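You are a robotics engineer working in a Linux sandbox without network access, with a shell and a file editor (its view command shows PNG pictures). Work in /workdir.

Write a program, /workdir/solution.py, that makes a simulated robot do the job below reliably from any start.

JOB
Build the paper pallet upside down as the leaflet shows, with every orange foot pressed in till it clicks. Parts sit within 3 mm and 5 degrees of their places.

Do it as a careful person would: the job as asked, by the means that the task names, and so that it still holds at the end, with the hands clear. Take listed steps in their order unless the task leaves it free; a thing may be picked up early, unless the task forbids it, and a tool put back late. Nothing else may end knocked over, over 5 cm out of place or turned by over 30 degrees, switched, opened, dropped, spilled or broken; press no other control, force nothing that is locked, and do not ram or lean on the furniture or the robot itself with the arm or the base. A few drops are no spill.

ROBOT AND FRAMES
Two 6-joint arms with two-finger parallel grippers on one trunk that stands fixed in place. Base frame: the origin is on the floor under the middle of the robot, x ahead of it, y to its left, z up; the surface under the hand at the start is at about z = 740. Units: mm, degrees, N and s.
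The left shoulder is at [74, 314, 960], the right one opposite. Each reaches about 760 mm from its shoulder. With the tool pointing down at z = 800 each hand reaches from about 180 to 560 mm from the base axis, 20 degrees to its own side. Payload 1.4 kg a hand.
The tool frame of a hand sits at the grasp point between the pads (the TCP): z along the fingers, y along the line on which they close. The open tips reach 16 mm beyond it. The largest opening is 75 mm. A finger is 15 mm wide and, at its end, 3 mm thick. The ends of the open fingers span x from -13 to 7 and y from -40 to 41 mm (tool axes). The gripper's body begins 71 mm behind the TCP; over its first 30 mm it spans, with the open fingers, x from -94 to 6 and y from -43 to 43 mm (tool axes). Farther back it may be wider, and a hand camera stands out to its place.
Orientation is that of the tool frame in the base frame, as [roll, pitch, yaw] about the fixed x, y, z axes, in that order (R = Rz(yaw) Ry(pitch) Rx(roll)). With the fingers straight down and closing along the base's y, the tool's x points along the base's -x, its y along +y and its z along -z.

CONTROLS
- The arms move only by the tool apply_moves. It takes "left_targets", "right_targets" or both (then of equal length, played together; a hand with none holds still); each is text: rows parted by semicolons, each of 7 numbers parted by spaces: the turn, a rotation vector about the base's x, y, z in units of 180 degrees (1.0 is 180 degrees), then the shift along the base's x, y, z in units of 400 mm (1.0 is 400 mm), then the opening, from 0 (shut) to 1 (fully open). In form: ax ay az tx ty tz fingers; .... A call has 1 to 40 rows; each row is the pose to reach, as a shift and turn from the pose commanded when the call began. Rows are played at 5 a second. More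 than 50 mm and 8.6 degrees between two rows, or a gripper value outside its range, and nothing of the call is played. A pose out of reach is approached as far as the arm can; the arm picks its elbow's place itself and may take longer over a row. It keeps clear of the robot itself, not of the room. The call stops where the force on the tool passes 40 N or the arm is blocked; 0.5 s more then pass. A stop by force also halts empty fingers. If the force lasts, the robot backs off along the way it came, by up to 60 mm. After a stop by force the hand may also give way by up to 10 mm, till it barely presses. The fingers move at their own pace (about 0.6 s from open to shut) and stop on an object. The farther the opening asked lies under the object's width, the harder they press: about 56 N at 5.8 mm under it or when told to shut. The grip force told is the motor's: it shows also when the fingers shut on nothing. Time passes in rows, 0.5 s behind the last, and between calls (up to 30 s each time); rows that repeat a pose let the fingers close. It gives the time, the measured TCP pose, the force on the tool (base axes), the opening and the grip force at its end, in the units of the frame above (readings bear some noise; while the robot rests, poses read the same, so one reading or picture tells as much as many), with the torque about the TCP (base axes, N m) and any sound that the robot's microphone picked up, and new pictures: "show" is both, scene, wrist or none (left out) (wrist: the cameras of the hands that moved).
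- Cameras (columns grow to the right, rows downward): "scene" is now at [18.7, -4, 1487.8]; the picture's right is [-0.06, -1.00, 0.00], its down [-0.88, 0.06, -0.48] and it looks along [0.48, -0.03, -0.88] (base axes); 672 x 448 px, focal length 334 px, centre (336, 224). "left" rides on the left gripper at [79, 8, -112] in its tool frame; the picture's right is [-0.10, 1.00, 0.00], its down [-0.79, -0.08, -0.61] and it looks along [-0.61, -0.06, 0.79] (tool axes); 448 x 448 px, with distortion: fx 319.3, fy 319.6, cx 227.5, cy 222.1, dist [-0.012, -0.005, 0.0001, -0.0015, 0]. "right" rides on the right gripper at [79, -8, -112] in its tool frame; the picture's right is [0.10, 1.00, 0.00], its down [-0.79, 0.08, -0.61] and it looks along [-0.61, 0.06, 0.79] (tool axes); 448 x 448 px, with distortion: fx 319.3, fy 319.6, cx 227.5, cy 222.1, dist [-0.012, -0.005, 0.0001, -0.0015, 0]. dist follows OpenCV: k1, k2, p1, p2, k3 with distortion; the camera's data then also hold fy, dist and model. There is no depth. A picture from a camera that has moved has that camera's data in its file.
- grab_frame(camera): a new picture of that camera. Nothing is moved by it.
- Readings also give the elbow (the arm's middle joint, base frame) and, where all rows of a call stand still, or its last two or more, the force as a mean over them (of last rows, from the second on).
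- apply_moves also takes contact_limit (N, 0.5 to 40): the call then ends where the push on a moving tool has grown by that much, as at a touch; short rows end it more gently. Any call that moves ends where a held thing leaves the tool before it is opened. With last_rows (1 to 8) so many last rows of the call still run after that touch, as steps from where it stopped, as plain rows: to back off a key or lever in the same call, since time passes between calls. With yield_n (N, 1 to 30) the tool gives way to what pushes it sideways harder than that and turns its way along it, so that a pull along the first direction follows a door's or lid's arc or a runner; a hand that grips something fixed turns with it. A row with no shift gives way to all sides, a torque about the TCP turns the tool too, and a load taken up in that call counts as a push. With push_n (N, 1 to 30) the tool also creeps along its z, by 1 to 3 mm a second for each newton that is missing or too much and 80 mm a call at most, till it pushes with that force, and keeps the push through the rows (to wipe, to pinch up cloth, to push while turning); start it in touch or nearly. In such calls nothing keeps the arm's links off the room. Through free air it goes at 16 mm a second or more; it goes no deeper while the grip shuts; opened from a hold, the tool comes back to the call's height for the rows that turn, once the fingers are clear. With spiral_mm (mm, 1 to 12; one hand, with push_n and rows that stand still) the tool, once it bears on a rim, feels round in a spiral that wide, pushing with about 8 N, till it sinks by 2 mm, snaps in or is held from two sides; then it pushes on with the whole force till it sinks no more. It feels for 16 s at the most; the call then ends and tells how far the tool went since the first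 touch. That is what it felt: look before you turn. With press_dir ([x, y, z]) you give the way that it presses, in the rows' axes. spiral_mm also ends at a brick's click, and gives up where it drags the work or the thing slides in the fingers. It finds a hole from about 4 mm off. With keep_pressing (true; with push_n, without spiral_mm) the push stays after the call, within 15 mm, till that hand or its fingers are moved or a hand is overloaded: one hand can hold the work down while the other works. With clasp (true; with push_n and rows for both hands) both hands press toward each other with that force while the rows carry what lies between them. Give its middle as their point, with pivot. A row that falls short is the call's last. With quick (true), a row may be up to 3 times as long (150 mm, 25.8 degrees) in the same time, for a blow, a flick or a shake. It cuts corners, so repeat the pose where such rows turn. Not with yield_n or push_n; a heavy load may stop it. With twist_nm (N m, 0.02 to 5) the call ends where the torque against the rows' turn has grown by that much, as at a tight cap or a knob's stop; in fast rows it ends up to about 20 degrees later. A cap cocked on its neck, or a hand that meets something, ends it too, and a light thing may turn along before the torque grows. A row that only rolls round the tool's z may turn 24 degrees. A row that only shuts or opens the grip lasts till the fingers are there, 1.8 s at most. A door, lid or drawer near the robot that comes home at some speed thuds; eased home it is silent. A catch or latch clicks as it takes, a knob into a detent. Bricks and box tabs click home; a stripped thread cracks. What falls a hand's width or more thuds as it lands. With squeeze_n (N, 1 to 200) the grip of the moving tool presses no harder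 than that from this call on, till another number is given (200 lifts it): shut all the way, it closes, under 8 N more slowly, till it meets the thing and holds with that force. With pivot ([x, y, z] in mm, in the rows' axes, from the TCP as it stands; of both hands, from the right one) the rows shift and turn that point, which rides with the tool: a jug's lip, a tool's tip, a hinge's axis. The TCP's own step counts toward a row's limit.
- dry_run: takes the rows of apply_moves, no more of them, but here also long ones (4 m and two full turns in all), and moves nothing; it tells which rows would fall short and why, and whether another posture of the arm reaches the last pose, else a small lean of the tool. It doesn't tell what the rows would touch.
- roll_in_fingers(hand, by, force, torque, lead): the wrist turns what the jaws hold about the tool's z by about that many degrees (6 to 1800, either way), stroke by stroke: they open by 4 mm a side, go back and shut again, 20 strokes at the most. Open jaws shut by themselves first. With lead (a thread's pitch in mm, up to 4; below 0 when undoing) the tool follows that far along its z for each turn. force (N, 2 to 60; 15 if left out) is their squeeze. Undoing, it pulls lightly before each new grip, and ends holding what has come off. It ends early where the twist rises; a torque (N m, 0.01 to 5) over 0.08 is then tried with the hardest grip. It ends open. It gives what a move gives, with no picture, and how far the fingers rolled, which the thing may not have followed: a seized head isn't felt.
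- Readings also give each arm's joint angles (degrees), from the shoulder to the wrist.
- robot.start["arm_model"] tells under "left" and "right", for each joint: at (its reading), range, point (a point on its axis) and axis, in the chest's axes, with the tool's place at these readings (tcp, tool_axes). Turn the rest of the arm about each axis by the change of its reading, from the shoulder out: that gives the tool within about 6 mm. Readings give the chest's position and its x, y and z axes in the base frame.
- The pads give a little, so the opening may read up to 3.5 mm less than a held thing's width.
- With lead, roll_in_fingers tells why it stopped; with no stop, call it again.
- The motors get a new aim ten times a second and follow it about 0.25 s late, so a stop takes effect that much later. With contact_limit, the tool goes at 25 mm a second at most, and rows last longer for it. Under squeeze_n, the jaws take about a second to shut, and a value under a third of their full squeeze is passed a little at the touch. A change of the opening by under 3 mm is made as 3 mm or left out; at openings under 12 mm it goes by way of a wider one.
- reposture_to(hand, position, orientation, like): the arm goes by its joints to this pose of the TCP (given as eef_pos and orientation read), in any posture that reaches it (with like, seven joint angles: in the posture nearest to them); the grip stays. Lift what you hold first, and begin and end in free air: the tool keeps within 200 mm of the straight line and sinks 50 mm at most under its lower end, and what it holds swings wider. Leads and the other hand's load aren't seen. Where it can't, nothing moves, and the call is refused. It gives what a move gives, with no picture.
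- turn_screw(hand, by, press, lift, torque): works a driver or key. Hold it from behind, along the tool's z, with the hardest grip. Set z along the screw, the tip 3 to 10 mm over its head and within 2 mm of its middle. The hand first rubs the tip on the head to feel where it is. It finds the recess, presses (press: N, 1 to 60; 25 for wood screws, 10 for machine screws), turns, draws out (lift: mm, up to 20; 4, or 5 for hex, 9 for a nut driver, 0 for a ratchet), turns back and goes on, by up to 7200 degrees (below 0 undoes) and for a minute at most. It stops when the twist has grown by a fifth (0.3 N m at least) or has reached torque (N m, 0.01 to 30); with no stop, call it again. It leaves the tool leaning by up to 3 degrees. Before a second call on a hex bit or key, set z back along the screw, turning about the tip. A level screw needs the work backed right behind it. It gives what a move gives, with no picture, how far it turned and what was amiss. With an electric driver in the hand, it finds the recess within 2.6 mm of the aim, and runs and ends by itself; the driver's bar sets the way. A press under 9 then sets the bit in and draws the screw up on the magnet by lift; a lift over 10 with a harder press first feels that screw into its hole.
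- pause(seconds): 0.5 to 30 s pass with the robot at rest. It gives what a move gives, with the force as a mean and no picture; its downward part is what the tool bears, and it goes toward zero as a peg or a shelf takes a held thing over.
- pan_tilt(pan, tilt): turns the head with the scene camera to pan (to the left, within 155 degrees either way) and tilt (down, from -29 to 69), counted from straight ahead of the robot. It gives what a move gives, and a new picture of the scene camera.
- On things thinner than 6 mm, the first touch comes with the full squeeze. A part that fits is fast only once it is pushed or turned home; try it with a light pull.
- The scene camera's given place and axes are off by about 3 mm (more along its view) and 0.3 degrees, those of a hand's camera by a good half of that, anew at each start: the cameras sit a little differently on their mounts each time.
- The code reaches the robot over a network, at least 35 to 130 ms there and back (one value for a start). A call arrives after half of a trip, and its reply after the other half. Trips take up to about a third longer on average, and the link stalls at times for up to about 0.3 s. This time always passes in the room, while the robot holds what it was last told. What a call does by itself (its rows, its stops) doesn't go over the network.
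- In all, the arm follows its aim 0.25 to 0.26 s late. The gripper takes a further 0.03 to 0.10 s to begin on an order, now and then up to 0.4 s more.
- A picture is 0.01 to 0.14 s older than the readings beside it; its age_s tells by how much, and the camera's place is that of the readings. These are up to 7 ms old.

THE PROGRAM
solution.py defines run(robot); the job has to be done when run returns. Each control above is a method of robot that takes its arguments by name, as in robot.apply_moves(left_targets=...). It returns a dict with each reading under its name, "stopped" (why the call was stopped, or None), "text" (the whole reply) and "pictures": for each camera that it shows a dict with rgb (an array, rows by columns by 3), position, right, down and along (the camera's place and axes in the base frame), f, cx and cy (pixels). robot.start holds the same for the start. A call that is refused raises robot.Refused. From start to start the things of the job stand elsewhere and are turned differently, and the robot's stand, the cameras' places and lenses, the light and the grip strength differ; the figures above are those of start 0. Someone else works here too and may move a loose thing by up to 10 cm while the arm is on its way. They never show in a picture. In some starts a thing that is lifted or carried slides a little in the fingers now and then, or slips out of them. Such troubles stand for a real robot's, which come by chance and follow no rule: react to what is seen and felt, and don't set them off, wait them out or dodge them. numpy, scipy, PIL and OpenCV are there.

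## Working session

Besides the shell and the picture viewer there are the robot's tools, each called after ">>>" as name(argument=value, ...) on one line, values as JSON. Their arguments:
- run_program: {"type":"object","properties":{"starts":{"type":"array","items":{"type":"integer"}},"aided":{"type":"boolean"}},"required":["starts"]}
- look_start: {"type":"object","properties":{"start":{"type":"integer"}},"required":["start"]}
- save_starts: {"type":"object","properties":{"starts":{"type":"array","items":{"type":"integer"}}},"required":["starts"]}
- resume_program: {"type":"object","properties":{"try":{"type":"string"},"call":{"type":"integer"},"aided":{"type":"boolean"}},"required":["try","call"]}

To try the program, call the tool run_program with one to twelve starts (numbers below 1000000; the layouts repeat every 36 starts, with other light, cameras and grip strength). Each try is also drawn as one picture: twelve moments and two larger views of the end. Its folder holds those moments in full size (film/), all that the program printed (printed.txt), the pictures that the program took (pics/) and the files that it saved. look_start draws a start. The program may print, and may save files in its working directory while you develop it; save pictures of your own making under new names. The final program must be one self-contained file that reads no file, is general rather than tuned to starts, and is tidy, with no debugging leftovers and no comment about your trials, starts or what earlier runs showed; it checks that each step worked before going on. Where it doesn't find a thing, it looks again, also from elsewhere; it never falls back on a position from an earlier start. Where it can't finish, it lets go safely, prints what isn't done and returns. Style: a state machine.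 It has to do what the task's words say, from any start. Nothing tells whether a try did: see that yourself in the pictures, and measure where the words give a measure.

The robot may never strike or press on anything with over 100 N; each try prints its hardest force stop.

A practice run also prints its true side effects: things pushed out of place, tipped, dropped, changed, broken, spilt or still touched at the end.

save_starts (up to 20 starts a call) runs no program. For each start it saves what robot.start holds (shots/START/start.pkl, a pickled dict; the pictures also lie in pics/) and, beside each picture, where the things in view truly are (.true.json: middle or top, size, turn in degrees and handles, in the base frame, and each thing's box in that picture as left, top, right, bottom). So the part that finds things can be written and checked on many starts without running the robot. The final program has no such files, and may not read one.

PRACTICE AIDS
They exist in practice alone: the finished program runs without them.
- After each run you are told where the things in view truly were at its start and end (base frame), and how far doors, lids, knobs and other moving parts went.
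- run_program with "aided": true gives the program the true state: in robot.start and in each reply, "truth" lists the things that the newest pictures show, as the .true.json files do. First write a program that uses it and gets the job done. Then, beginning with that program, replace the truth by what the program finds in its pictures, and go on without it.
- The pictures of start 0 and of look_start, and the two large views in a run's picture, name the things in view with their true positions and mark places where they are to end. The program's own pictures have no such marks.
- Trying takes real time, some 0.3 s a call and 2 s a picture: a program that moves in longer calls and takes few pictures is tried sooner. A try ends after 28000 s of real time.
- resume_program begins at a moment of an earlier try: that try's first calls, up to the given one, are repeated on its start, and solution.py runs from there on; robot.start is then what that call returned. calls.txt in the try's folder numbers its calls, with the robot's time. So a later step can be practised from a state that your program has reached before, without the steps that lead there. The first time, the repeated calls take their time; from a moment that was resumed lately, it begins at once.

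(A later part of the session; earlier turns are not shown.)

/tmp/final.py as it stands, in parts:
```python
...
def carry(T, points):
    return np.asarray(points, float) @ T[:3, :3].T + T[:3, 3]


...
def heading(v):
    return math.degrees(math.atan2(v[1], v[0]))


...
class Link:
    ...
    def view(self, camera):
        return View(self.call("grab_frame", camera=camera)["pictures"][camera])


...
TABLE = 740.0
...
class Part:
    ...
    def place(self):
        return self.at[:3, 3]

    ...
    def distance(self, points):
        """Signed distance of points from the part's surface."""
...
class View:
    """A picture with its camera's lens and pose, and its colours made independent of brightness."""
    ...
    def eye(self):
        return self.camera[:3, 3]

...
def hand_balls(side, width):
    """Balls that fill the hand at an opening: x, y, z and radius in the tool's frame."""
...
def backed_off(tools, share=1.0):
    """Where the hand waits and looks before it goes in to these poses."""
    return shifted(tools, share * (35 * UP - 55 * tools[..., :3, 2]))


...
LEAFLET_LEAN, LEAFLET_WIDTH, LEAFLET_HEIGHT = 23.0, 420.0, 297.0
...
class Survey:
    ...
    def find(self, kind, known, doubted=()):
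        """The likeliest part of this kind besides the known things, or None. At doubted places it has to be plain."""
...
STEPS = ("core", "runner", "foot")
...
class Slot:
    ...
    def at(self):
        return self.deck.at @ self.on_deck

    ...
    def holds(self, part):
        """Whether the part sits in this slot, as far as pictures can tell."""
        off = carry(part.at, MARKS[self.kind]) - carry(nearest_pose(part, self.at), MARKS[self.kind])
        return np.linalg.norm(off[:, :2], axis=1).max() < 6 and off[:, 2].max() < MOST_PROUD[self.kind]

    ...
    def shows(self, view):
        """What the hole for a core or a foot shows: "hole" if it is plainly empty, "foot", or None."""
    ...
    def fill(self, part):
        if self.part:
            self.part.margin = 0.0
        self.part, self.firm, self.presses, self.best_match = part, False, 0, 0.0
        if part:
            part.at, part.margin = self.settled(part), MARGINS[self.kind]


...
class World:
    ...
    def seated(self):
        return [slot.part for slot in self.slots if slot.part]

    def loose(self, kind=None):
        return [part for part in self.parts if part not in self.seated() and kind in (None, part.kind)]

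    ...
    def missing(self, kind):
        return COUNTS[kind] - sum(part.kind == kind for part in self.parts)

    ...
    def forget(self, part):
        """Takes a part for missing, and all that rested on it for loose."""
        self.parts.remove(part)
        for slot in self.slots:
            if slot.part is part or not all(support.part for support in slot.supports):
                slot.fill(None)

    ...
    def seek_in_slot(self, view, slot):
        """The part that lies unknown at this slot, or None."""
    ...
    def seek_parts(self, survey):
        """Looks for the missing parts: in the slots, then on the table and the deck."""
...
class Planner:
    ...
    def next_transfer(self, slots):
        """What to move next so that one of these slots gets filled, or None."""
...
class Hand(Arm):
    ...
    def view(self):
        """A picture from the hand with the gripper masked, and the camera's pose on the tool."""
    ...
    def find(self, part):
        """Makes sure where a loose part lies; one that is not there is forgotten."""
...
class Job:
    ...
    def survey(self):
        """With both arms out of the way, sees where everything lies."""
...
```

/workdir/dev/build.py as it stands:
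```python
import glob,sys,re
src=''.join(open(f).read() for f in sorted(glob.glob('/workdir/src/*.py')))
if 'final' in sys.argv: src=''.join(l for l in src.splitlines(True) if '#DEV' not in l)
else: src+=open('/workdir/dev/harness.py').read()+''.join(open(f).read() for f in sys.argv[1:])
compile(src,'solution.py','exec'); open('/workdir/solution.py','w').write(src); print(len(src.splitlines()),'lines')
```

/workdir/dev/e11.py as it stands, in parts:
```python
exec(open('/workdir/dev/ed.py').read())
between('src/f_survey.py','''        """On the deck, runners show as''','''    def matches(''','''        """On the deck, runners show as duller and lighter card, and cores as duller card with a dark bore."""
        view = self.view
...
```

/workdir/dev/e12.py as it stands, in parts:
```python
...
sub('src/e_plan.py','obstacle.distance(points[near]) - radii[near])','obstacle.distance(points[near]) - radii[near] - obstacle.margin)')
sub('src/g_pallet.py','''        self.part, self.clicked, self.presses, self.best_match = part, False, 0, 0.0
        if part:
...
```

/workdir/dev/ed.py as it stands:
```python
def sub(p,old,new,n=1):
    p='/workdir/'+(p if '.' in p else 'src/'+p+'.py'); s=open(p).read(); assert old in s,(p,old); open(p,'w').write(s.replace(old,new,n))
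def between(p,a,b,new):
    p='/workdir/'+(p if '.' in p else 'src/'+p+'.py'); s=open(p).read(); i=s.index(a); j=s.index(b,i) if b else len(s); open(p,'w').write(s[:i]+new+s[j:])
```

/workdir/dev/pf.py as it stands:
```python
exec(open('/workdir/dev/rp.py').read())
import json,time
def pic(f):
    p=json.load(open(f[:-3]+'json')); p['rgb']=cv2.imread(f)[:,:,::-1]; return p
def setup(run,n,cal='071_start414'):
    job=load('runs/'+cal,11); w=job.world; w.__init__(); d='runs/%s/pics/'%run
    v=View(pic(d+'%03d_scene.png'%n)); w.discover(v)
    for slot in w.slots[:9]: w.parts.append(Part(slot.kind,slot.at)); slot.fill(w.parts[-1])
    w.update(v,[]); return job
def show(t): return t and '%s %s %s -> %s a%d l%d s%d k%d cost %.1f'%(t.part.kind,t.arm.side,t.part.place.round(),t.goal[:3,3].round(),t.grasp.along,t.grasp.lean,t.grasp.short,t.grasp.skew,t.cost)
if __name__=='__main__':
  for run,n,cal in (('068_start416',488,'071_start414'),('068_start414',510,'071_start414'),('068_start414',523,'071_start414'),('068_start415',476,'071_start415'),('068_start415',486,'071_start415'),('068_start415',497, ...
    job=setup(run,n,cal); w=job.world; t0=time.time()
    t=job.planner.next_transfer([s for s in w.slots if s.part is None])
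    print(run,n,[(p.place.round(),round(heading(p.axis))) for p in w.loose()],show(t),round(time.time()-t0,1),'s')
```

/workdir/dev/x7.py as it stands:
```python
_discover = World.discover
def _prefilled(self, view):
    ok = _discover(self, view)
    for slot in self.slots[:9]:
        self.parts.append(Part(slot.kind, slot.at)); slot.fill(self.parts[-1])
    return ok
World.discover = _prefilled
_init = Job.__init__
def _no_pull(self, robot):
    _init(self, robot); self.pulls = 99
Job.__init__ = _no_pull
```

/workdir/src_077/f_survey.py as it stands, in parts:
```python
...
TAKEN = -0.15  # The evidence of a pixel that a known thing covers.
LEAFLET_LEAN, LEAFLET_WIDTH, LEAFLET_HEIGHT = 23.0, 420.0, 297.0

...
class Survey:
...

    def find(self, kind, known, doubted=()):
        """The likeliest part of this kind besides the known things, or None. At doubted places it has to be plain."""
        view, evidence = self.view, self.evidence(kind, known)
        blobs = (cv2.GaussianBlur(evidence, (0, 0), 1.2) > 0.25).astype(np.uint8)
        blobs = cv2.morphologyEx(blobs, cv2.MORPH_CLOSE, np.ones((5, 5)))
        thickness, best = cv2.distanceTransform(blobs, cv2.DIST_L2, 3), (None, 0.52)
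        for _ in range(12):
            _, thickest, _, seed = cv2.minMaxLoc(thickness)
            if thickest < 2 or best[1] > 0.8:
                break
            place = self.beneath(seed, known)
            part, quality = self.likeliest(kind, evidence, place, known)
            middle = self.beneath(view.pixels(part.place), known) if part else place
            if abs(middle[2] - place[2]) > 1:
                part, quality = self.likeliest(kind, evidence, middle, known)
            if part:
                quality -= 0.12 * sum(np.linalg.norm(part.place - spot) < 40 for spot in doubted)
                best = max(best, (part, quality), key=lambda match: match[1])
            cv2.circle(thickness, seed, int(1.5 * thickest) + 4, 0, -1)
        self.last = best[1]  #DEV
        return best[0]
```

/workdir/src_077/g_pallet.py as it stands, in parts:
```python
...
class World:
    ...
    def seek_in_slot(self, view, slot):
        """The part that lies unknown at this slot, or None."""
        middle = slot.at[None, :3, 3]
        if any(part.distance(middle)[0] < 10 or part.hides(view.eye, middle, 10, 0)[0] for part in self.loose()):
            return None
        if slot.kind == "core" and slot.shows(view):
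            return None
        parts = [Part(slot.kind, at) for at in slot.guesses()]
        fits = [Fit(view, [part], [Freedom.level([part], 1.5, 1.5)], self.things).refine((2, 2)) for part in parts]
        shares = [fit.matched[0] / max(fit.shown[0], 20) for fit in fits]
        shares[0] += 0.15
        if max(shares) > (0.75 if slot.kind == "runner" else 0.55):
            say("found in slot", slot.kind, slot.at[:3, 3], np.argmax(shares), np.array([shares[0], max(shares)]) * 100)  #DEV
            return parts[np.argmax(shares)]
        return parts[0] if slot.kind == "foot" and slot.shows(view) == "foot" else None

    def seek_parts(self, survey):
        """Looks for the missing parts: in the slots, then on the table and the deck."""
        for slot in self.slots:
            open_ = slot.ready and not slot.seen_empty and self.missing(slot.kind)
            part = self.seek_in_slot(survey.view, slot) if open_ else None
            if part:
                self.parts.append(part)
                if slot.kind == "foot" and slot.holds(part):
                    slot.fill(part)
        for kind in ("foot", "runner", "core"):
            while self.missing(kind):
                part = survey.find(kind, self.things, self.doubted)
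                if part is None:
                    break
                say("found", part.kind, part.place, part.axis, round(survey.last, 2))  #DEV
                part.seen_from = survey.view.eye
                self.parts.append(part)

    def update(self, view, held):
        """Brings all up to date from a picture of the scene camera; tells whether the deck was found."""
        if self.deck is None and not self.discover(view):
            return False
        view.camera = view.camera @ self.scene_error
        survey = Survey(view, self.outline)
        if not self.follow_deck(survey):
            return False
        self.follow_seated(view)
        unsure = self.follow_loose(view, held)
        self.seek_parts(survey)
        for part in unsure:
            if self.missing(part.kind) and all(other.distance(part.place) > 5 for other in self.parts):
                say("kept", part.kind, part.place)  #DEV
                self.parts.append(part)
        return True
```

View /workdir/dev/a.png

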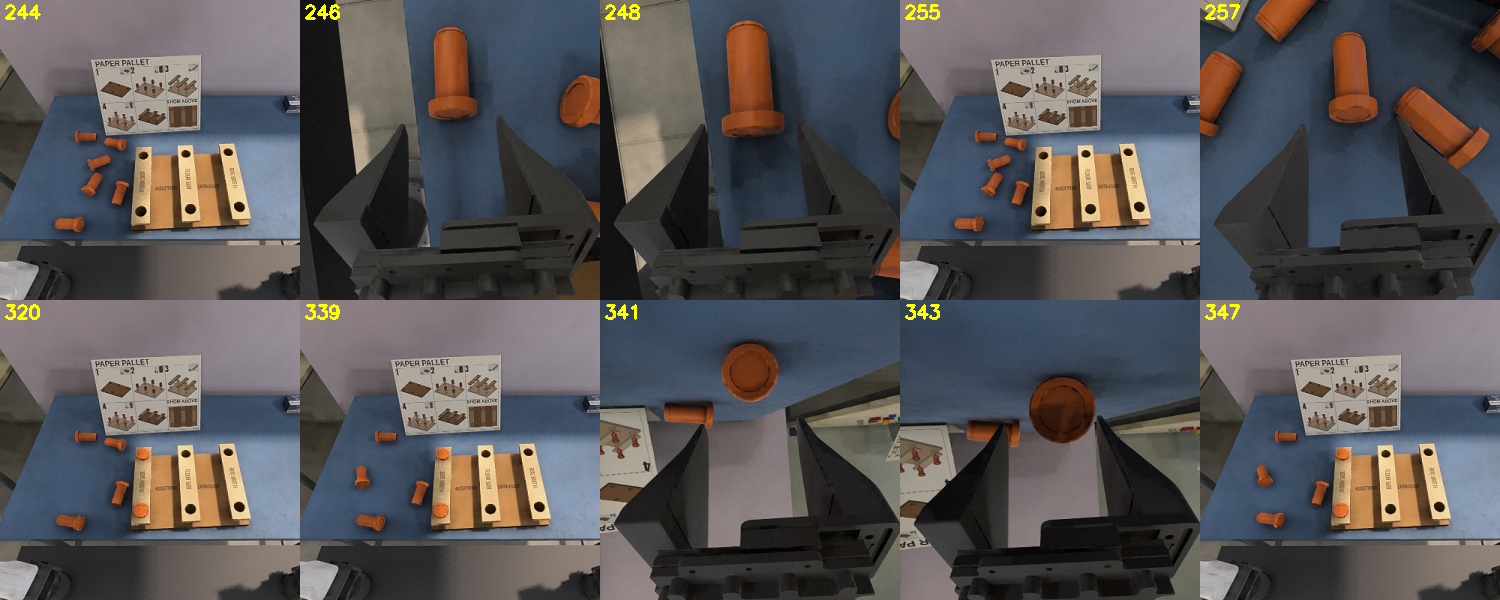

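```bash
cd /workdir && cat > dev/t433.py <<'EOF'
exec(open('/workdir/dev/pf.py').read().split("if __name__")[0])
import json
for n,pics in ((339,(341,343)),(475,(477,479))):
  job=setup('077_start438',n,'071_start415'); w=job.world
  print(n,len(w.seated()),[(p.place.round(),round(heading(p.axis))) for p in w.loose()])
  t=job.planner.next_transfer([s for s in w.slots if s.part is None]); print(show(t))
  for k in pics:
    p=pic('runs/077_start438/pics/%d_left.png'%k); v=View(p); print('  read camera',v.eye.round(),v.camera[:3,2].round(2))
  b=hand_balls('left',t.grasp.opening)
  for sh in (0,.35,1):
    T=backed_off(t.take,sh); pts=carry(T,b[:,:3])
    print('  ',sh,'tcp',T[:3,3].round(),'z',T[:3,2].round(2),'cam',carry(T,(79,8,-112)).round(),'table',(pts[:,2]-b[:,3]-TABLE).min().round(1),[(round((o.distance(pts)-b[:,3]).min(),1),b[(o.distance(pts)-b[:,3]).argmin()]) for o in w.loose() if o is not t.part and (o.distance(pts)-b[:,3]).min()<40])
for n in (493,518,603):
  job=setup('077_start438',n,'071_start415'); w=job.world; v=View(pic('runs/077_start438/pics/%d_scene.png'%n)); v.camera=v.camera@w.scene_error
  print(n,[(s.at[:2,3].round(),s.shows(v),bool(s.part)) for s in w.slots[9:]],[p.place.round() for p in w.loose()])
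EOF
python dev/t433.py 2>&1 | cut -c1-330
```

```text
339 12 [(array([269., 366., 761.]), -101), (array([447., 443., 761.]), -157), (array([374., 212., 761.]), -11)]
foot left [269. 366. 761.] -> [508. -32. 829.] a35 l-54 s0 k0 cost 1.7
  read camera [240. 365. 824.] [ 0.95  0.3  -0.01]
  read camera [268. 374. 787.] [ 0.96  0.28 -0.01]
   0 tcp [263. 334. 767.] z [ 0.1   0.49 -0.87] cam [273. 344. 903.] table 10.2 [(np.float64(32.0), array([-81.45,  45.55, -63.  ,  13.55]))]
   0.35 tcp [261. 324. 796.] z [ 0.1   0.49 -0.87] cam [271. 335. 932.] table 39.1 []
   1 tcp [257. 307. 850.] z [ 0.1   0.49 -0.87] cam [268. 317. 986.] table 92.8 []
475 14 [(array([278., 368., 761.]), -100)]
foot left [278. 368. 761.] -> [508. -32. 829.] a35 l-48 s0 k0 cost 1.3
  read camera [252. 335. 830.] [ 0.92  0.4  -0.02]
  read camera [299. 355. 797.] [0.92 0.38 0.06]
   0 tcp [272. 336. 767.] z [ 0.1   0.58 -0.81] cam [280. 332. 904.] table 10.8 []
   0.35 tcp [270. 325. 795.] z [ 0.1   0.58 -0.81] cam [278. 321. 932.] table 38.6 []
   1 tcp [267. 304. 847.] z [ 0.1   0.58 -0.81] cam [274. 300. 984.] table 90.2 []
493 [(array([ 515., -192.]), 'foot', True), (array([ 295., -202.]), 'hole', True), (array([508., -32.]), 'hole', False), (array([288., -42.]), 'foot', True), (array([501., 128.]), 'foot', True), (array([281., 118.]), 'foot', True)] [array([392.,  42., 801.])]
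518 [(array([ 515., -192.]), 'foot', True), (array([ 295., -202.]), 'hole', True), (array([508., -32.]), 'foot', True), (array([288., -42.]), 'foot', True), (array([501., 128.]), 'foot', True), (array([281., 118.]), 'foot', True)] []
603 [(array([ 515., -193.]), 'foot', True), (array([ 295., -203.]), 'hole', False), (array([508., -33.]), 'foot', True), (array([288., -43.]), 'foot', True), (array([501., 127.]), 'foot', True), (array([281., 117.]), 'foot', True)] []
```

```bash
cd /workdir/dev && cat > e1.py <<'EOF'
from ed import *
between('g_pallet','    def seek_parts(self, survey):','    def update','''    def seek_parts(self, survey):
        """Looks for the missing parts: in the slots, then elsewhere; a plain find there outweighs one in a slot."""
        guessed = {kind: [] for kind in STEPS}
        for slot in self.slots:
            open_ = slot.ready and not slot.seen_empty and self.missing(slot.kind)
            part = self.seek_in_slot(survey.view, slot) if open_ else None
            if part:
                self.parts.append(part)
                guessed[part.kind].append(part)
                if slot.kind == "foot" and slot.holds(part):
                    slot.fill(part)
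        for kind in ("foot", "runner", "core"):
            while self.missing(kind) or guessed[kind]:
                part = survey.find(kind, self.things, self.doubted, LIKELY if self.missing(kind) else PLAIN)
                if part is None:
                    break
                if not self.missing(kind):
                    self.forget(guessed[kind].pop())
                part.seen_from = survey.view.eye
                self.parts.append(part)

''')
sub('f_survey','''def find(self, kind, known, doubted=()):''','''def find(self, kind, known, doubted=(), least=LIKELY):''')
sub('f_survey','''(None, 0.52)''','''(None, least)''')
sub('f_survey','''best[1] > 0.8:''','''best[1] > PLAIN:''')
sub('f_survey','''LEAFLET_LEAN,''','''LIKELY, PLAIN = 0.52, 0.8  # How well a part has to suit the picture.
LEAFLET_LEAN,''')
EOF
python e1.py; cd ..; python dev/build.py dev/x7.py; cat > dev/t434.py <<'EOF'
exec(open('/workdir/dev/pf.py').read().split("if __name__")[0])
for n in (255,339,475,493,518):
  job=setup('077_start438',n,'071_start415'); w=job.world; v=View(pic('runs/077_start438/pics/%d_scene.png'%n)); v.camera=v.camera@w.scene_error
  print(n,[(s.shows(v),bool(s.part)) for s in w.slots[9:]],[p.place.round() for p in w.loose()])
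EOF
python dev/t434.py | cut -c1-300; cd dev; cat > e1.py <<'EOF'
from ed import *
sub('g_pallet','''        if slot.kind == "core" and slot.shows(view):
            return None
        parts''','''        if slot.kind != "runner" and slot.shows(view) == "hole":
            return None
        parts''')
EOF
python e1.py; cd ..; python dev/build.py dev/x7.py; echo with hole test; python dev/t434.py | cut -c1-300
```

```text
2733 lines
255 [('hole', False), ('hole', False), ('hole', False), ('hole', False), ('hole', False), ('hole', False)] [array([261., 368., 761.]), array([375., 212., 761.]), array([415., 317., 761.]), array([608., 264., 761.]), array([512., 312., 761.]), array([643., 393., 761.])]
339 [('hole', False), ('hole', False), ('hole', False), ('hole', False), ('foot', False), ('foot', False)] [array([269., 366., 761.]), array([447., 443., 761.]), array([374., 212., 761.]), array([643., 393., 761.]), array([278., 115., 801.]), array([495., 127., 801.])]
475 [('foot', True), ('hole', True), ('hole', False), ('foot', False), ('foot', False), ('foot', False)] [array([278., 368., 761.]), array([452., 439., 761.]), array([278., 115., 801.]), array([495., 126., 801.])]
493 [('foot', True), ('hole', True), ('hole', False), ('foot', True), ('foot', True), ('foot', True)] [array([392.,  42., 801.])]
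518 [('foot', True), ('hole', True), ('foot', True), ('foot', True), ('foot', True), ('foot', True)] []
2733 lines
with hole test
255 [('hole', False), ('hole', False), ('hole', False), ('hole', False), ('hole', False), ('hole', False)] [array([261., 368., 761.]), array([375., 212., 761.]), array([415., 317., 761.]), array([608., 264., 761.]), array([512., 312., 761.]), array([643., 393., 761.])]
339 [('hole', False), ('hole', False), ('hole', False), ('hole', False), ('foot', True), ('foot', True)] [array([269., 366., 761.]), array([447., 443., 761.]), array([374., 212., 761.]), array([643., 393., 761.])]
475 [('foot', True), ('hole', False), ('hole', False), ('foot', True), ('foot', True), ('foot', True)] [array([278., 368., 761.]), array([452., 439., 761.])]
493 [('foot', True), ('hole', False), ('hole', False), ('foot', True), ('foot', True), ('foot', True)] [array([392.,  42., 801.])]
518 [('foot', True), ('hole', False), ('foot', True), ('foot', True), ('foot', True), ('foot', True)] []
```

```bash
cd /workdir && python dev/build.py final && cp solution.py /tmp/final.py && python dev/lint.py | grep -v "undefined top"; awk 'length>120' solution.py | wc -l; timeout 500 python dev/smoke.py runs/021_start9 140 2>&1 | tail -2 | cut -c1-200; cp solution.py dev/final_078.py; rm -rf src_078; cp -r src src_078
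```

```text
2603 lines
unused ['_core_edges', '_deck_edges', '_foot_edges', '_runner_edges']
0
Trouble: a core is not where it was
replayed
```

>>> run_program(starts=[444,445,446,447,448,449,450,451,452,453,454,455])

```text
start 444: the program ran to its end; ended at 1075 s after 561 calls; force stops 0; side effects: none; picture: runs/078_start444/film.png
truly, at the start (base frame, mm): pallet deck middle [409.0, 78.0, 750.0], turned -90.0 degrees; pallet core middle [485.0, 414.0, 770.0], turned 100.0 degrees; pallet core middle [232.0, 334.0, 770.0], turned 64.0 degrees; pallet core middle [289.0, 552.0, 770.0], turned 10.0 degrees; pallet core middle [412.0, 403.0, 770.0], turned -151.0 degrees; pallet core middle [460.0, 620.0, 770.0], turned -62.0 degrees; pallet core middle [370.0, 548.0, 770.0], turned 54.0 degrees; pallet runner middle [467.0, -198.0, 748.0], turned -89.0 degrees; pallet runner middle [450.0, -292.0, 748.0], turned -92.0 degrees; pallet runner middle [547.0, -383.0, 748.0], turned 89.0 degrees; pallet foot middle [622.0, 92.0, 761.0], turned -132.0 degrees; pallet foot middle [602.0, 374.0, 761.0], turned 136.0 degrees; pallet foot middle [457.0, 332.0, 761.0], turned 76.0 degrees; pallet foot middle [675.0, 467.0, 761.0], turned -88.0 degrees; pallet foot middle [312.0, 461.0, 761.0], turned -10.0 degrees; pallet foot middle [483.0, 504.0, 761.0], turned 133.0 degrees
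truly, at the end (base frame, mm): pallet deck middle [409.0, 78.0, 750.0], turned -90.0 degrees; pallet core middle [520.0, -83.0, 780.0], turned -58.0 degrees; pallet runner middle [409.0, 238.0, 812.0], turned -90.0 degrees; pallet runner middle [410.0, 78.0, 812.0], turned -90.0 degrees; pallet runner middle [410.0, -82.0, 812.0], turned 90.0 degrees; pallet foot middle [299.0, 238.0, 791.0], turned 106.0 degrees; pallet foot middle [299.0, -82.0, 791.0], turned 108.0 degrees; pallet foot middle [299.0, 78.0, 791.0], turned 101.0 degrees; pallet foot middle [519.0, -82.0, 791.0], turned 119.0 degrees; pallet foot middle [519.0, 238.0, 791.0], turned 101.0 degrees; pallet foot middle [519.0, 78.0, 791.0], turned 132.0 degrees
The pallet is built, and all six feet clicked.

start 445: the program ran to its end; ended at 1188 s after 609 calls; force stops 0; side effects: none; picture: runs/078_start445/film.png
truly, at the start (base frame, mm): pallet deck middle [475.0, -30.0, 750.0], turned -90.0 degrees; pallet core middle [397.0, 411.0, 770.0], turned -84.0 degrees; pallet core middle [755.0, 394.0, 770.0], turned -30.0 degrees; pallet core middle [282.0, 152.0, 770.0], turned -4.0 degrees; pallet core middle [343.0, 221.0, 770.0], turned 71.0 degrees; pallet core middle [396.0, 322.0, 770.0], turned -137.0 degrees; pallet core middle [654.0, 517.0, 770.0], turned -82.0 degrees; pallet runner middle [493.0, -299.0, 748.0], turned -90.0 degrees; pallet runner middle [457.0, -401.0, 748.0], turned -89.0 degrees; pallet runner middle [513.0, -487.0, 748.0], turned 88.0 degrees; pallet foot middle [499.0, 225.0, 761.0], turned -38.0 degrees; pallet foot middle [511.0, 411.0, 761.0], turned 55.0 degrees; pallet foot middle [467.0, 474.0, 761.0], turned -111.0 degrees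; pallet foot middle [691.0, 218.0, 761.0], turned -8.0 degrees; pallet foot middle [671.0, 308.0, 761.0], turned 102.0 degrees; pallet foot middle [550.0, 345.0, 761.0], turned 68.0 degrees
truly, at the end (base frame, mm): pallet deck middle [475.0, -30.0, 750.0], turned -90.0 degrees; pallet core middle [585.0, -29.0, 780.0], turned -135.0 degrees; pallet runner middle [476.0, -29.0, 812.0], turned -90.0 degrees; pallet runner middle [476.0, -189.0, 812.0], turned -90.0 degrees; pallet runner middle [476.0, 131.0, 812.0], turned 90.0 degrees; pallet foot middle [365.0, 130.0, 791.0], turned 92.0 degrees; pallet foot middle [365.0, -190.0, 791.0], turned 173.0 degrees; pallet foot middle [365.0, -30.0, 791.0], turned 14.0 degrees; pallet foot middle [585.0, -189.0, 791.0], turned -34.0 degrees; pallet foot middle [585.0, -29.0, 791.0], turned 114.0 degrees; pallet foot middle [585.0, 131.0, 791.0], turned 163.0 degrees
The pallet is built, and all six feet clicked.

start 446: the program ran to its end; ended at 1176 s after 588 calls; force stops 0; side effects: none; picture: runs/078_start446/film.png
truly, at the start (base frame, mm): pallet deck middle [475.0, -80.0, 750.0], turned -90.0 degrees; pallet core middle [270.0, 61.0, 770.0], turned -72.0 degrees; pallet core middle [443.0, 335.0, 770.0], turned -83.0 degrees; pallet core middle [298.0, 368.0, 770.0], turned 91.0 degrees; pallet core middle [468.0, 184.0, 770.0], turned 170.0 degrees; pallet core middle [369.0, 329.0, 770.0], turned 19.0 degrees; pallet core middle [545.0, 236.0, 770.0], turned -91.0 degrees; pallet runner middle [451.0, -353.0, 748.0], turned -90.0 degrees; pallet runner middle [558.0, -588.0, 748.0], turned -61.0 degrees; pallet runner middle [561.0, -443.0, 748.0], turned 90.0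 degrees; pallet foot middle [361.0, 195.0, 761.0], turned -115.0 degrees; pallet foot middle [484.0, 479.0, 761.0], turned -106.0 degrees; pallet foot middle [530.0, 319.0, 761.0], turned 133.0 degrees; pallet foot middle [670.0, 200.0, 761.0], turned -118.0 degrees; pallet foot middle [682.0, 297.0, 761.0], turned 15.0 degrees; pallet foot middle [761.0, 372.0, 761.0], turned -10.0 degrees
truly, at the end (base frame, mm): pallet deck middle [476.0, -80.0, 750.0], turned -90.0 degrees; pallet core middle [586.0, -80.0, 780.0], turned -156.0 degrees; pallet runner middle [477.0, -80.0, 812.0], turned -90.0 degrees; pallet runner middle [477.0, -240.0, 812.0], turned -90.0 degrees; pallet runner middle [476.0, 80.0, 812.0], turned 90.0 degrees; pallet foot middle [366.0, -80.0, 791.0], turned 106.0 degrees; pallet foot middle [366.0, 80.0, 791.0], turned 75.0 degrees; pallet foot middle [586.0, 80.0, 791.0], turned 162.0 degrees; pallet foot middle [586.0, -80.0, 791.0], turned 178.0 degrees; pallet foot middle [366.0, -240.0, 791.0], turned 61.0 degrees; pallet foot middle [586.0, -240.0, 791.0], turned -26.0 degrees
Trouble: the right arm stopped: stopped in row 7 (right hand): the held thing left the tool; the commanded pose is now the measured one
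Trouble: the left arm stopped: stopped in row 7 (left hand): the held thing left the tool; the commanded pose is now the measured one
The pallet is built, and all six feet clicked.

start 447: the program ran to its end; ended at 1202 s after 639 calls; force stops 0; side effects: none; picture: runs/078_start447/film.png
truly, at the start (base frame, mm): pallet deck middle [452.0, -13.0, 750.0], turned 5.0 degrees; pallet core middle [248.0, 449.0, 770.0], turned -92.0 degrees; pallet core middle [506.0, 221.0, 770.0], turned 63.0 degrees; pallet core middle [246.0, 380.0, 770.0], turned -54.0 degrees; pallet core middle [475.0, 293.0, 770.0], turned 11.0 degrees; pallet core middle [467.0, 401.0, 770.0], turned -135.0 degrees; pallet core middle [284.0, 269.0, 770.0], turned -101.0 degrees; pallet runner middle [406.0, -295.0, 748.0], turned -86.0 degrees; pallet runner middle [425.0, -381.0, 748.0], turned -90.0 degrees; pallet foot middle [361.0, 385.0, 761.0], turned 112.0 degrees; pallet foot middle [503.0, 466.0, 761.0], turned -74.0 degrees; pallet foot middle [361.0, 245.0, 761.0], turned 126.0 degrees; pallet foot middle [640.0, 249.0, 761.0], turned -3.0 degrees; pallet foot middle [586.0, 341.0, 781.0], turned -78.0 degrees; pallet foot middle [672.0, 397.0, 761.0], turned -178.0 degrees
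truly, at the end (base frame, mm): pallet deck middle [426.0, 4.0, 750.0], turned 5.0 degrees; pallet core middle [417.0, 114.0, 780.0], turned 70.0 degrees; pallet core middle [434.0, -106.0, 780.0], turned 37.0 degrees; pallet core middle [276.0, -119.0, 780.0], turned -81.0 degrees; pallet core middle [576.0, 125.0, 780.0], turned 41.0 degrees; pallet core middle [593.0, -93.0, 780.0], turned 114.0 degrees; pallet runner middle [267.0, -10.0, 812.0], turned 5.0 degrees; pallet runner middle [585.0, 16.0, 812.0], turned 4.0 degrees; pallet runner middle [425.0, 4.0, 812.0], turned 4.0 degrees; pallet foot middle [275.0, -119.0, 791.0], turned 120.0 degrees; pallet foot middle [258.0, 101.0, 791.0], turned 139.0 degrees; pallet foot middle [435.0, -106.0, 791.0], turned 133.0 degrees; pallet foot middle [577.0, 126.0, 791.0], turned -159.0 degrees; pallet foot middle [417.0, 113.0, 791.0], turned -110.0 degrees; pallet foot middle [594.0, -93.0, 791.0], turned 58.0 degrees
The pallet is built, and all six feet clicked.

start 448: the program ran to its end; ended at 1031 s after 520 calls; force stops 0; side effects: none; picture: runs/078_start448/film.png
truly, at the start (base frame, mm): pallet deck middle [491.0, 19.0, 750.0], turned -84.0 degrees; pallet core middle [355.0, 293.0, 770.0], turned 102.0 degrees; pallet core middle [543.0, 387.0, 770.0], turned 87.0 degrees; pallet core middle [366.0, 409.0, 770.0], turned -22.0 degrees; pallet core middle [284.0, 452.0, 770.0], turned 79.0 degrees; pallet core middle [270.0, 232.0, 770.0], turned -63.0 degrees; pallet core middle [280.0, 374.0, 770.0], turned -87.0 degrees; pallet runner middle [425.0, -242.0, 748.0], turned -90.0 degrees; pallet runner middle [425.0, -323.0, 748.0], turned -87.0 degrees; pallet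 runner middle [539.0, -425.0, 748.0], turned -95.0 degrees; pallet foot middle [550.0, 485.0, 761.0], turned -124.0 degrees; pallet foot middle [450.0, 309.0, 761.0], turned 113.0 degrees; pallet foot middle [437.0, 420.0, 781.0], turned -84.0 degrees; pallet foot middle [730.0, 336.0, 761.0], turned -92.0 degrees; pallet foot middle [449.0, 532.0, 761.0], turned 69.0 degrees; pallet foot middle [624.0, 330.0, 761.0], turned -140.0 degrees
truly, at the end (base frame, mm): pallet deck middle [491.0, 19.0, 750.0], turned -84.0 degrees; pallet core middle [618.0, -129.0, 780.0], turned -163.0 degrees; pallet core middle [601.0, 31.0, 780.0], turned 157.0 degrees; pallet runner middle [492.0, 20.0, 812.0], turned -84.0 degrees; pallet runner middle [509.0, -140.0, 812.0], turned -84.0 degrees; pallet runner middle [475.0, 178.0, 812.0], turned -84.0 degrees; pallet foot middle [398.0, -151.0, 791.0], turned 106.0 degrees; pallet foot middle [584.0, 190.0, 791.0], turned 148.0 degrees; pallet foot middle [365.0, 167.0, 791.0], turned -124.0 degrees; pallet foot middle [617.0, -129.0, 791.0], turned 90.0 degrees; pallet foot middle [382.0, 8.0, 791.0], turned -98.0 degrees; pallet foot middle [600.0, 31.0, 791.0], turned 165.0 degrees
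The pallet is built, and all six feet clicked.

start 449: the program ran to its end; ended at 1063 s after 539 calls; force stops 0; side effects: none; picture: runs/078_start449/film.png
truly, at the start (base frame, mm): pallet deck middle [447.0, 52.0, 750.0], turned -5.0 degrees; pallet core middle [470.0, 335.0, 770.0], turned -90.0 degrees; pallet core middle [223.0, 294.0, 770.0], turned -98.0 degrees; pallet core middle [298.0, 533.0, 770.0], turned -16.0 degrees; pallet core middle [391.0, 292.0, 770.0], turned -111.0 degrees; pallet core middle [521.0, 409.0, 770.0], turned 9.0 degrees; pallet core middle [307.0, 307.0, 770.0], turned -62.0 degrees; pallet runner middle [466.0, -168.0, 748.0], turned -92.0 degrees; pallet runner middle [472.0, -332.0, 748.0], turned -81.0 degrees; pallet foot middle [337.0, 415.0, 761.0], turned 94.0 degrees; pallet foot middle [634.0, 323.0, 761.0], turned 158.0 degrees; pallet foot middle [425.0, 551.0, 761.0], turned -75.0 degrees; pallet foot middle [648.0, 454.0, 761.0], turned -123.0 degrees; pallet foot middle [579.0, 322.0, 761.0], turned -8.0 degrees; pallet foot middle [499.0, 482.0, 761.0], turned 164.0 degrees
truly, at the end (base frame, mm): pallet deck middle [412.0, 47.0, 750.0], turned -1.0 degrees; pallet core middle [251.0, -60.0, 780.0], turned 38.0 degrees; pallet core middle [571.0, -66.0, 780.0], turned 163.0 degrees; pallet core middle [255.0, 160.0, 780.0], turned -35.0 degrees; pallet core middle [415.0, 157.0, 780.0], turned -130.0 degrees; pallet core middle [410.0, -62.0, 780.0], turned -61.0 degrees; pallet core middle [574.0, 154.0, 780.0], turned 13.0 degrees; pallet runner middle [572.0, 44.0, 812.0], turned 179.0 degrees; pallet runner middle [413.0, 48.0, 812.0], turned -1.0 degrees; pallet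 runner middle [253.0, 50.0, 812.0], turned 179.0 degrees; pallet foot middle [574.0, 155.0, 791.0], turned 146.0 degrees; pallet foot middle [250.0, -60.0, 791.0], turned 0.0 degrees; pallet foot middle [254.0, 160.0, 791.0], turned 53.0 degrees; pallet foot middle [570.0, -65.0, 791.0], turned 166.0 degrees; pallet foot middle [414.0, 157.0, 791.0], turned -142.0 degrees; pallet foot middle [410.0, -63.0, 791.0], turned 123.0 degrees
Trouble: a core is gone from before the fingers
The pallet is built, and all six feet clicked.

start 450: the program ran to its end; ended at 1090 s after 576 calls; force stops 0; side effects: none; picture: runs/078_start450/film.png
truly, at the start (base frame, mm): pallet deck middle [526.0, -91.0, 750.0], turned -87.0 degrees; pallet core middle [345.0, 199.0, 770.0], turned -169.0 degrees; pallet core middle [555.0, 341.0, 770.0], turned -84.0 degrees; pallet core middle [488.0, 447.0, 770.0], turned 178.0 degrees; pallet core middle [661.0, 286.0, 770.0], turned -73.0 degrees; pallet core middle [428.0, 193.0, 770.0], turned 85.0 degrees; pallet core middle [648.0, 183.0, 770.0], turned -93.0 degrees; pallet runner middle [540.0, -351.0, 748.0], turned -92.0 degrees; pallet runner middle [525.0, -431.0, 748.0], turned -90.0 degrees; pallet runner middle [531.0, -558.0, 748.0], turned 71.0 degrees; pallet foot middle [575.0, 452.0, 761.0], turned 175.0 degrees; pallet foot middle [353.0, 430.0, 761.0], turned -26.0 degrees; pallet foot middle [389.0, 346.0, 761.0], turned 99.0 degrees; pallet foot middle [725.0, 451.0, 761.0], turned 128.0 degrees; pallet foot middle [772.0, 206.0, 761.0], turned 96.0 degrees; pallet foot middle [504.0, 211.0, 761.0], turned 146.0 degrees
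truly, at the end (base frame, mm): pallet deck middle [488.0, -89.0, 750.0], turned -88.0 degrees; pallet core middle [384.0, -252.0, 780.0], turned -171.0 degrees; pallet core middle [594.0, 75.0, 780.0], turned 140.0 degrees; pallet core middle [599.0, -85.0, 780.0], turned -107.0 degrees; pallet core middle [604.0, -246.0, 780.0], turned 147.0 degrees; pallet runner middle [485.0, 71.0, 812.0], turned -88.0 degrees; pallet runner middle [488.0, -89.0, 812.0], turned -88.0 degrees; pallet runner middle [494.0, -249.0, 812.0], turned 92.0 degrees; pallet foot middle [594.0, 75.0, 791.0], turned 112.0 degrees; pallet foot middle [379.0, -92.0, 791.0], turned 128.0 degrees; pallet foot middle [383.0, -252.0, 791.0], turned 82.0 degrees; pallet foot middle [603.0, -245.0, 791.0], turned 6.0 degrees; pallet foot middle [598.0, -85.0, 791.0], turned 30.0 degrees; pallet foot middle [374.0, 68.0, 791.0], turned 44.0 degrees
Trouble: a core is gone from before the fingers
The pallet is built, and all six feet clicked.

start 451: the program ran to its end; ended at 1026 s after 536 calls; force stops 0; side effects: none; picture: runs/078_start451/film.png
truly, at the start (base frame, mm): pallet deck middle [473.0, -93.0, 750.0], turned -88.0 degrees; pallet core middle [555.0, 369.0, 770.0], turned 76.0 degrees; pallet core middle [355.0, 301.0, 770.0], turned 178.0 degrees; pallet core middle [275.0, 352.0, 770.0], turned 118.0 degrees; pallet core middle [345.0, 426.0, 770.0], turned 82.0 degrees; pallet core middle [671.0, 66.0, 770.0], turned -179.0 degrees; pallet core middle [332.0, 185.0, 770.0], turned 101.0 degrees; pallet runner middle [442.0, -347.0, 748.0], turned -90.0 degrees; pallet runner middle [542.0, -434.0, 748.0], turned -88.0 degrees; pallet runner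 middle [550.0, -527.0, 748.0], turned -93.0 degrees; pallet foot middle [427.0, 200.0, 761.0], turned -21.0 degrees; pallet foot middle [626.0, 286.0, 761.0], turned 61.0 degrees; pallet foot middle [655.0, 453.0, 761.0], turned -172.0 degrees; pallet foot middle [579.0, 172.0, 781.0], turned -107.0 degrees; pallet foot middle [446.0, 327.0, 761.0], turned -54.0 degrees
truly, at the end (base frame, mm): pallet deck middle [472.0, -93.0, 750.0], turned -88.0 degrees; pallet core middle [577.0, 72.0, 780.0], turned 48.0 degrees; pallet core middle [582.0, -89.0, 780.0], turned 81.0 degrees; pallet core middle [588.0, -250.0, 780.0], turned 59.0 degrees; pallet core middle [368.0, -257.0, 780.0], turned 110.0 degrees; pallet runner middle [467.0, 67.0, 812.0], turned -88.0 degrees; pallet runner middle [473.0, -93.0, 812.0], turned -88.0 degrees; pallet runner middle [478.0, -253.0, 812.0], turned -88.0 degrees; pallet foot middle [588.0, -249.0, 791.0], turned 0.0 degrees; pallet foot middle [362.0, -96.0, 791.0], turned 174.0 degrees; pallet foot middle [577.0, 71.0, 791.0], turned 12.0 degrees; pallet foot middle [357.0, 64.0, 791.0], turned -132.0 degrees; pallet foot middle [582.0, -89.0, 791.0], turned 146.0 degrees; pallet foot middle [368.0, -256.0, 791.0], turned 124.0 degrees
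Trouble: a foot has swung round between the fingers
The pallet is built, and all six feet clicked.

start 452: the program ran to its end; ended at 1042 s after 537 calls; force stops 0; side effects: none; picture: runs/078_start452/film.png
truly, at the start (base frame, mm): pallet deck middle [333.0, -87.0, 750.0], turned -88.0 degrees; pallet core middle [210.0, 242.0, 770.0], turned 25.0 degrees; pallet core middle [224.0, 317.0, 770.0], turned -86.0 degrees; pallet core middle [547.0, 329.0, 770.0], turned -131.0 degrees; pallet core middle [370.0, 466.0, 770.0], turned -48.0 degrees; pallet core middle [298.0, 299.0, 770.0], turned 28.0 degrees; pallet core middle [278.0, 472.0, 770.0], turned -110.0 degrees; pallet runner middle [348.0, -345.0, 748.0], turned -92.0 degrees; pallet runner middle [358.0, -433.0, 748.0], turned -94.0 degrees; pallet runner middle [359.0, -569.0, 748.0], turned -92.0 degrees; pallet foot middle [295.0, 221.0, 761.0], turned 150.0 degrees; pallet foot middle [424.0, 299.0, 761.0], turned -6.0 degrees; pallet foot middle [443.0, 394.0, 761.0], turned 118.0 degrees; pallet foot middle [494.0, 228.0, 761.0], turned -103.0 degrees; pallet foot middle [567.0, 133.0, 761.0], turned 88.0 degrees; pallet foot middle [666.0, 378.0, 761.0], turned 1.0 degrees
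truly, at the end (base frame, mm): pallet deck middle [334.0, -87.0, 750.0], turned -88.0 degrees; pallet core middle [450.0, -243.0, 780.0], turned -88.0 degrees; pallet core middle [444.0, -82.0, 780.0], turned -179.0 degrees; pallet runner middle [334.0, -87.0, 812.0], turned -88.0 degrees; pallet runner middle [327.0, 73.0, 812.0], turned -87.0 degrees; pallet runner middle [340.0, -247.0, 812.0], turned -88.0 degrees; pallet foot middle [224.0, -91.0, 791.0], turned -15.0 degrees; pallet foot middle [443.0, -82.0, 791.0], turned 132.0 degrees; pallet foot middle [437.0, 77.0, 791.0], turned 102.0 degrees; pallet foot middle [217.0, 69.0, 791.0], turned 70.0 degrees; pallet foot middle [230.0, -251.0, 791.0], turned -148.0 degrees; pallet foot middle [450.0, -242.0, 791.0], turned 102.0 degrees
Trouble: a core is not where it was
Trouble: a foot is gone from before the fingers
Trouble: the right arm stopped: stopped in row 1 (right hand): the held thing left the tool; the commanded pose is now the measured one
The pallet is built, and all six feet clicked.

start 453: the program ran to its end; ended at 882 s after 473 calls; force stops 0; side effects: none; picture: runs/078_start453/film.png
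truly, at the start (base frame, mm): pallet deck middle [366.0, -92.0, 750.0], turned -88.0 degrees; pallet core middle [212.0, 180.0, 770.0], turned 68.0 degrees; pallet core middle [371.0, 273.0, 770.0], turned 60.0 degrees; pallet core middle [460.0, 230.0, 770.0], turned -14.0 degrees; pallet core middle [326.0, 197.0, 770.0], turned -34.0 degrees; pallet core middle [555.0, 445.0, 770.0], turned -101.0 degrees; pallet core middle [633.0, 370.0, 770.0], turned 31.0 degrees; pallet runner middle [376.0, -352.0, 748.0], turned -90.0 degrees; pallet runner middle [375.0, -431.0, 748.0], turned -90.0 degrees; pallet foot middle [364.0, 438.0, 761.0], turned -129.0 degrees; pallet foot middle [595.0, 276.0, 761.0], turned 71.0 degrees; pallet foot middle [595.0, 174.0, 761.0], turned 30.0 degrees; pallet foot middle [593.0, 85.0, 761.0], turned 25.0 degrees; pallet foot middle [474.0, 341.0, 761.0], turned 100.0 degrees; pallet foot middle [226.0, 483.0, 761.0], turned 101.0 degrees
truly, at the end (base frame, mm): pallet deck middle [366.0, -91.0, 750.0], turned -88.0 degrees; pallet core middle [261.0, -254.0, 780.0], turned 56.0 degrees; pallet core middle [472.0, 73.0, 780.0], turned 25.0 degrees; pallet core middle [476.0, -87.0, 780.0], turned -159.0 degrees; pallet core middle [481.0, -247.0, 780.0], turned -5.0 degrees; pallet runner middle [366.0, -90.0, 812.0], turned -88.0 degrees; pallet runner middle [371.0, -250.0, 812.0], turned -88.0 degrees; pallet runner middle [362.0, 69.0, 812.0], turned 92.0 degrees; pallet foot middle [476.0, -88.0, 791.0], turned 172.0 degrees; pallet foot middle [261.0, -254.0, 791.0], turned 3.0 degrees; pallet foot middle [481.0, -247.0, 791.0], turned 37.0 degrees; pallet foot middle [251.0, 66.0, 791.0], turned 75.0 degrees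; pallet foot middle [471.0, 72.0, 791.0], turned 168.0 degrees; pallet foot middle [256.0, -94.0, 791.0], turned 3.0 degrees
The pallet is built, and all six feet clicked.

start 454: the program ran to its end; ended at 1017 s after 546 calls; force stops 0; side effects: none; picture: runs/078_start454/film.png
truly, at the start (base frame, mm): pallet deck middle [390.0, -23.0, 750.0], turned -91.0 degrees; pallet core middle [333.0, 395.0, 770.0], turned -74.0 degrees; pallet core middle [379.0, 233.0, 770.0], turned -82.0 degrees; pallet core middle [292.0, 322.0, 770.0], turned 178.0 degrees; pallet core middle [413.0, 504.0, 770.0], turned -103.0 degrees; pallet core middle [358.0, 303.0, 770.0], turned 2.0 degrees; pallet runner middle [392.0, -295.0, 748.0], turned -89.0 degrees; pallet runner middle [425.0, -381.0, 748.0], turned -90.0 degrees; pallet foot middle [627.0, 237.0, 761.0], turned -1.0 degrees; pallet foot middle [581.0, 332.0, 761.0], turned 29.0 degrees; pallet foot middle [526.0, 252.0, 761.0], turned 104.0 degrees; pallet foot middle [458.0, 267.0, 761.0], turned 97.0 degrees; pallet foot middle [432.0, 441.0, 761.0], turned 98.0 degrees; pallet foot middle [290.0, 517.0, 761.0], turned 125.0 degrees
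truly, at the end (base frame, mm): pallet deck middle [390.0, -22.0, 750.0], turned -91.0 degrees; pallet core middle [501.0, -24.0, 780.0], turned 159.0 degrees; pallet runner middle [389.0, -182.0, 812.0], turned -91.0 degrees; pallet runner middle [391.0, -22.0, 812.0], turned -91.0 degrees; pallet runner middle [394.0, 137.0, 812.0], turned 89.0 degrees; pallet foot middle [503.0, 136.0, 791.0], turned -170.0 degrees; pallet foot middle [283.0, 139.0, 791.0], turned 103.0 degrees; pallet foot middle [500.0, -24.0, 791.0], turned 69.0 degrees; pallet foot middle [280.0, -21.0, 791.0], turned 121.0 degrees; pallet foot middle [278.0, -181.0, 791.0], turned 62.0 degrees; pallet foot middle [498.0, -184.0, 791.0], turned 83.0 degrees
Trouble: the left arm stopped: stopped in row 8 (left hand): the held thing left the tool; the commanded pose is now the measured one
The pallet is built, and all six feet clicked.

start 455: the program ran to its end; ended at 1006 s after 515 calls; force stops 0; side effects: none; picture: runs/078_start455/film.png
truly, at the start (base frame, mm): pallet deck middle [453.0, 0.0, 750.0], turned 177.0 degrees; pallet core middle [275.0, 249.0, 770.0], turned 121.0 degrees; pallet core middle [286.0, 342.0, 770.0], turned -9.0 degrees; pallet core middle [398.0, 503.0, 770.0], turned 5.0 degrees; pallet core middle [421.0, 375.0, 770.0], turned 174.0 degrees; pallet core middle [368.0, 306.0, 770.0], turned -89.0 degrees; pallet core middle [624.0, 208.0, 770.0], turned 74.0 degrees; pallet runner middle [548.0, -305.0, 748.0], turned -90.0 degrees; pallet runner middle [424.0, -388.0, 748.0], turned -89.0 degrees; pallet runner middle [410.0, -504.0, 748.0], turned -101.0 degrees; pallet foot middle [277.0, 470.0, 761.0], turned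 -148.0 degrees; pallet foot middle [467.0, 246.0, 761.0], turned 113.0 degrees; pallet foot middle [672.0, 425.0, 761.0], turned 112.0 degrees; pallet foot middle [548.0, 464.0, 761.0], turned -37.0 degrees; pallet foot middle [523.0, 351.0, 761.0], turned 82.0 degrees; pallet foot middle [636.0, 314.0, 761.0], turned -53.0 degrees
truly, at the end (base frame, mm): pallet deck middle [418.0, -12.0, 750.0], turned 175.0 degrees; pallet core middle [409.0, -121.0, 780.0], turned -75.0 degrees; pallet core middle [588.0, 84.0, 780.0], turned -174.0 degrees; pallet core middle [428.0, 98.0, 780.0], turned -155.0 degrees; pallet core middle [568.0, -135.0, 780.0], turned 17.0 degrees; pallet runner middle [578.0, -26.0, 812.0], turned -5.0 degrees; pallet runner middle [259.0, 2.0, 812.0], turned -5.0 degrees; pallet runner middle [419.0, -12.0, 812.0], turned -5.0 degrees; pallet foot middle [428.0, 98.0, 791.0], turned 129.0 degrees; pallet foot middle [249.0, -107.0, 791.0], turned 79.0 degrees; pallet foot middle [568.0, -136.0, 791.0], turned 72.0 degrees; pallet foot middle [269.0, 112.0, 791.0], turned 60.0 degrees; pallet foot middle [408.0, -122.0, 791.0], turned 62.0 degrees; pallet foot middle [588.0, 83.0, 791.0], turned -178.0 degrees
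The pallet is built, and all six feet clicked.
```

```bash
cd /workdir; ls -la solution.py dev/final_078.py; cmp solution.py dev/final_078.py && echo same; wc solution.py; ls runs | tail -15; ls runs/078_start455
```

```text
-rw-r--r-- 1 agent agent 134133 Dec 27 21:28 dev/final_078.py
-rw-r--r-- 1 agent agent 134133 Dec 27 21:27 solution.py
same
  2603  16391 134133 solution.py
077_start441
077_start442
077_start443
078_start444
078_start445
078_start446
078_start447
078_start448
078_start449
078_start450
078_start451
078_start452
078_start453
078_start454
078_start455
calls.txt
film
film.png
pics
printed.txt
solution.py
```

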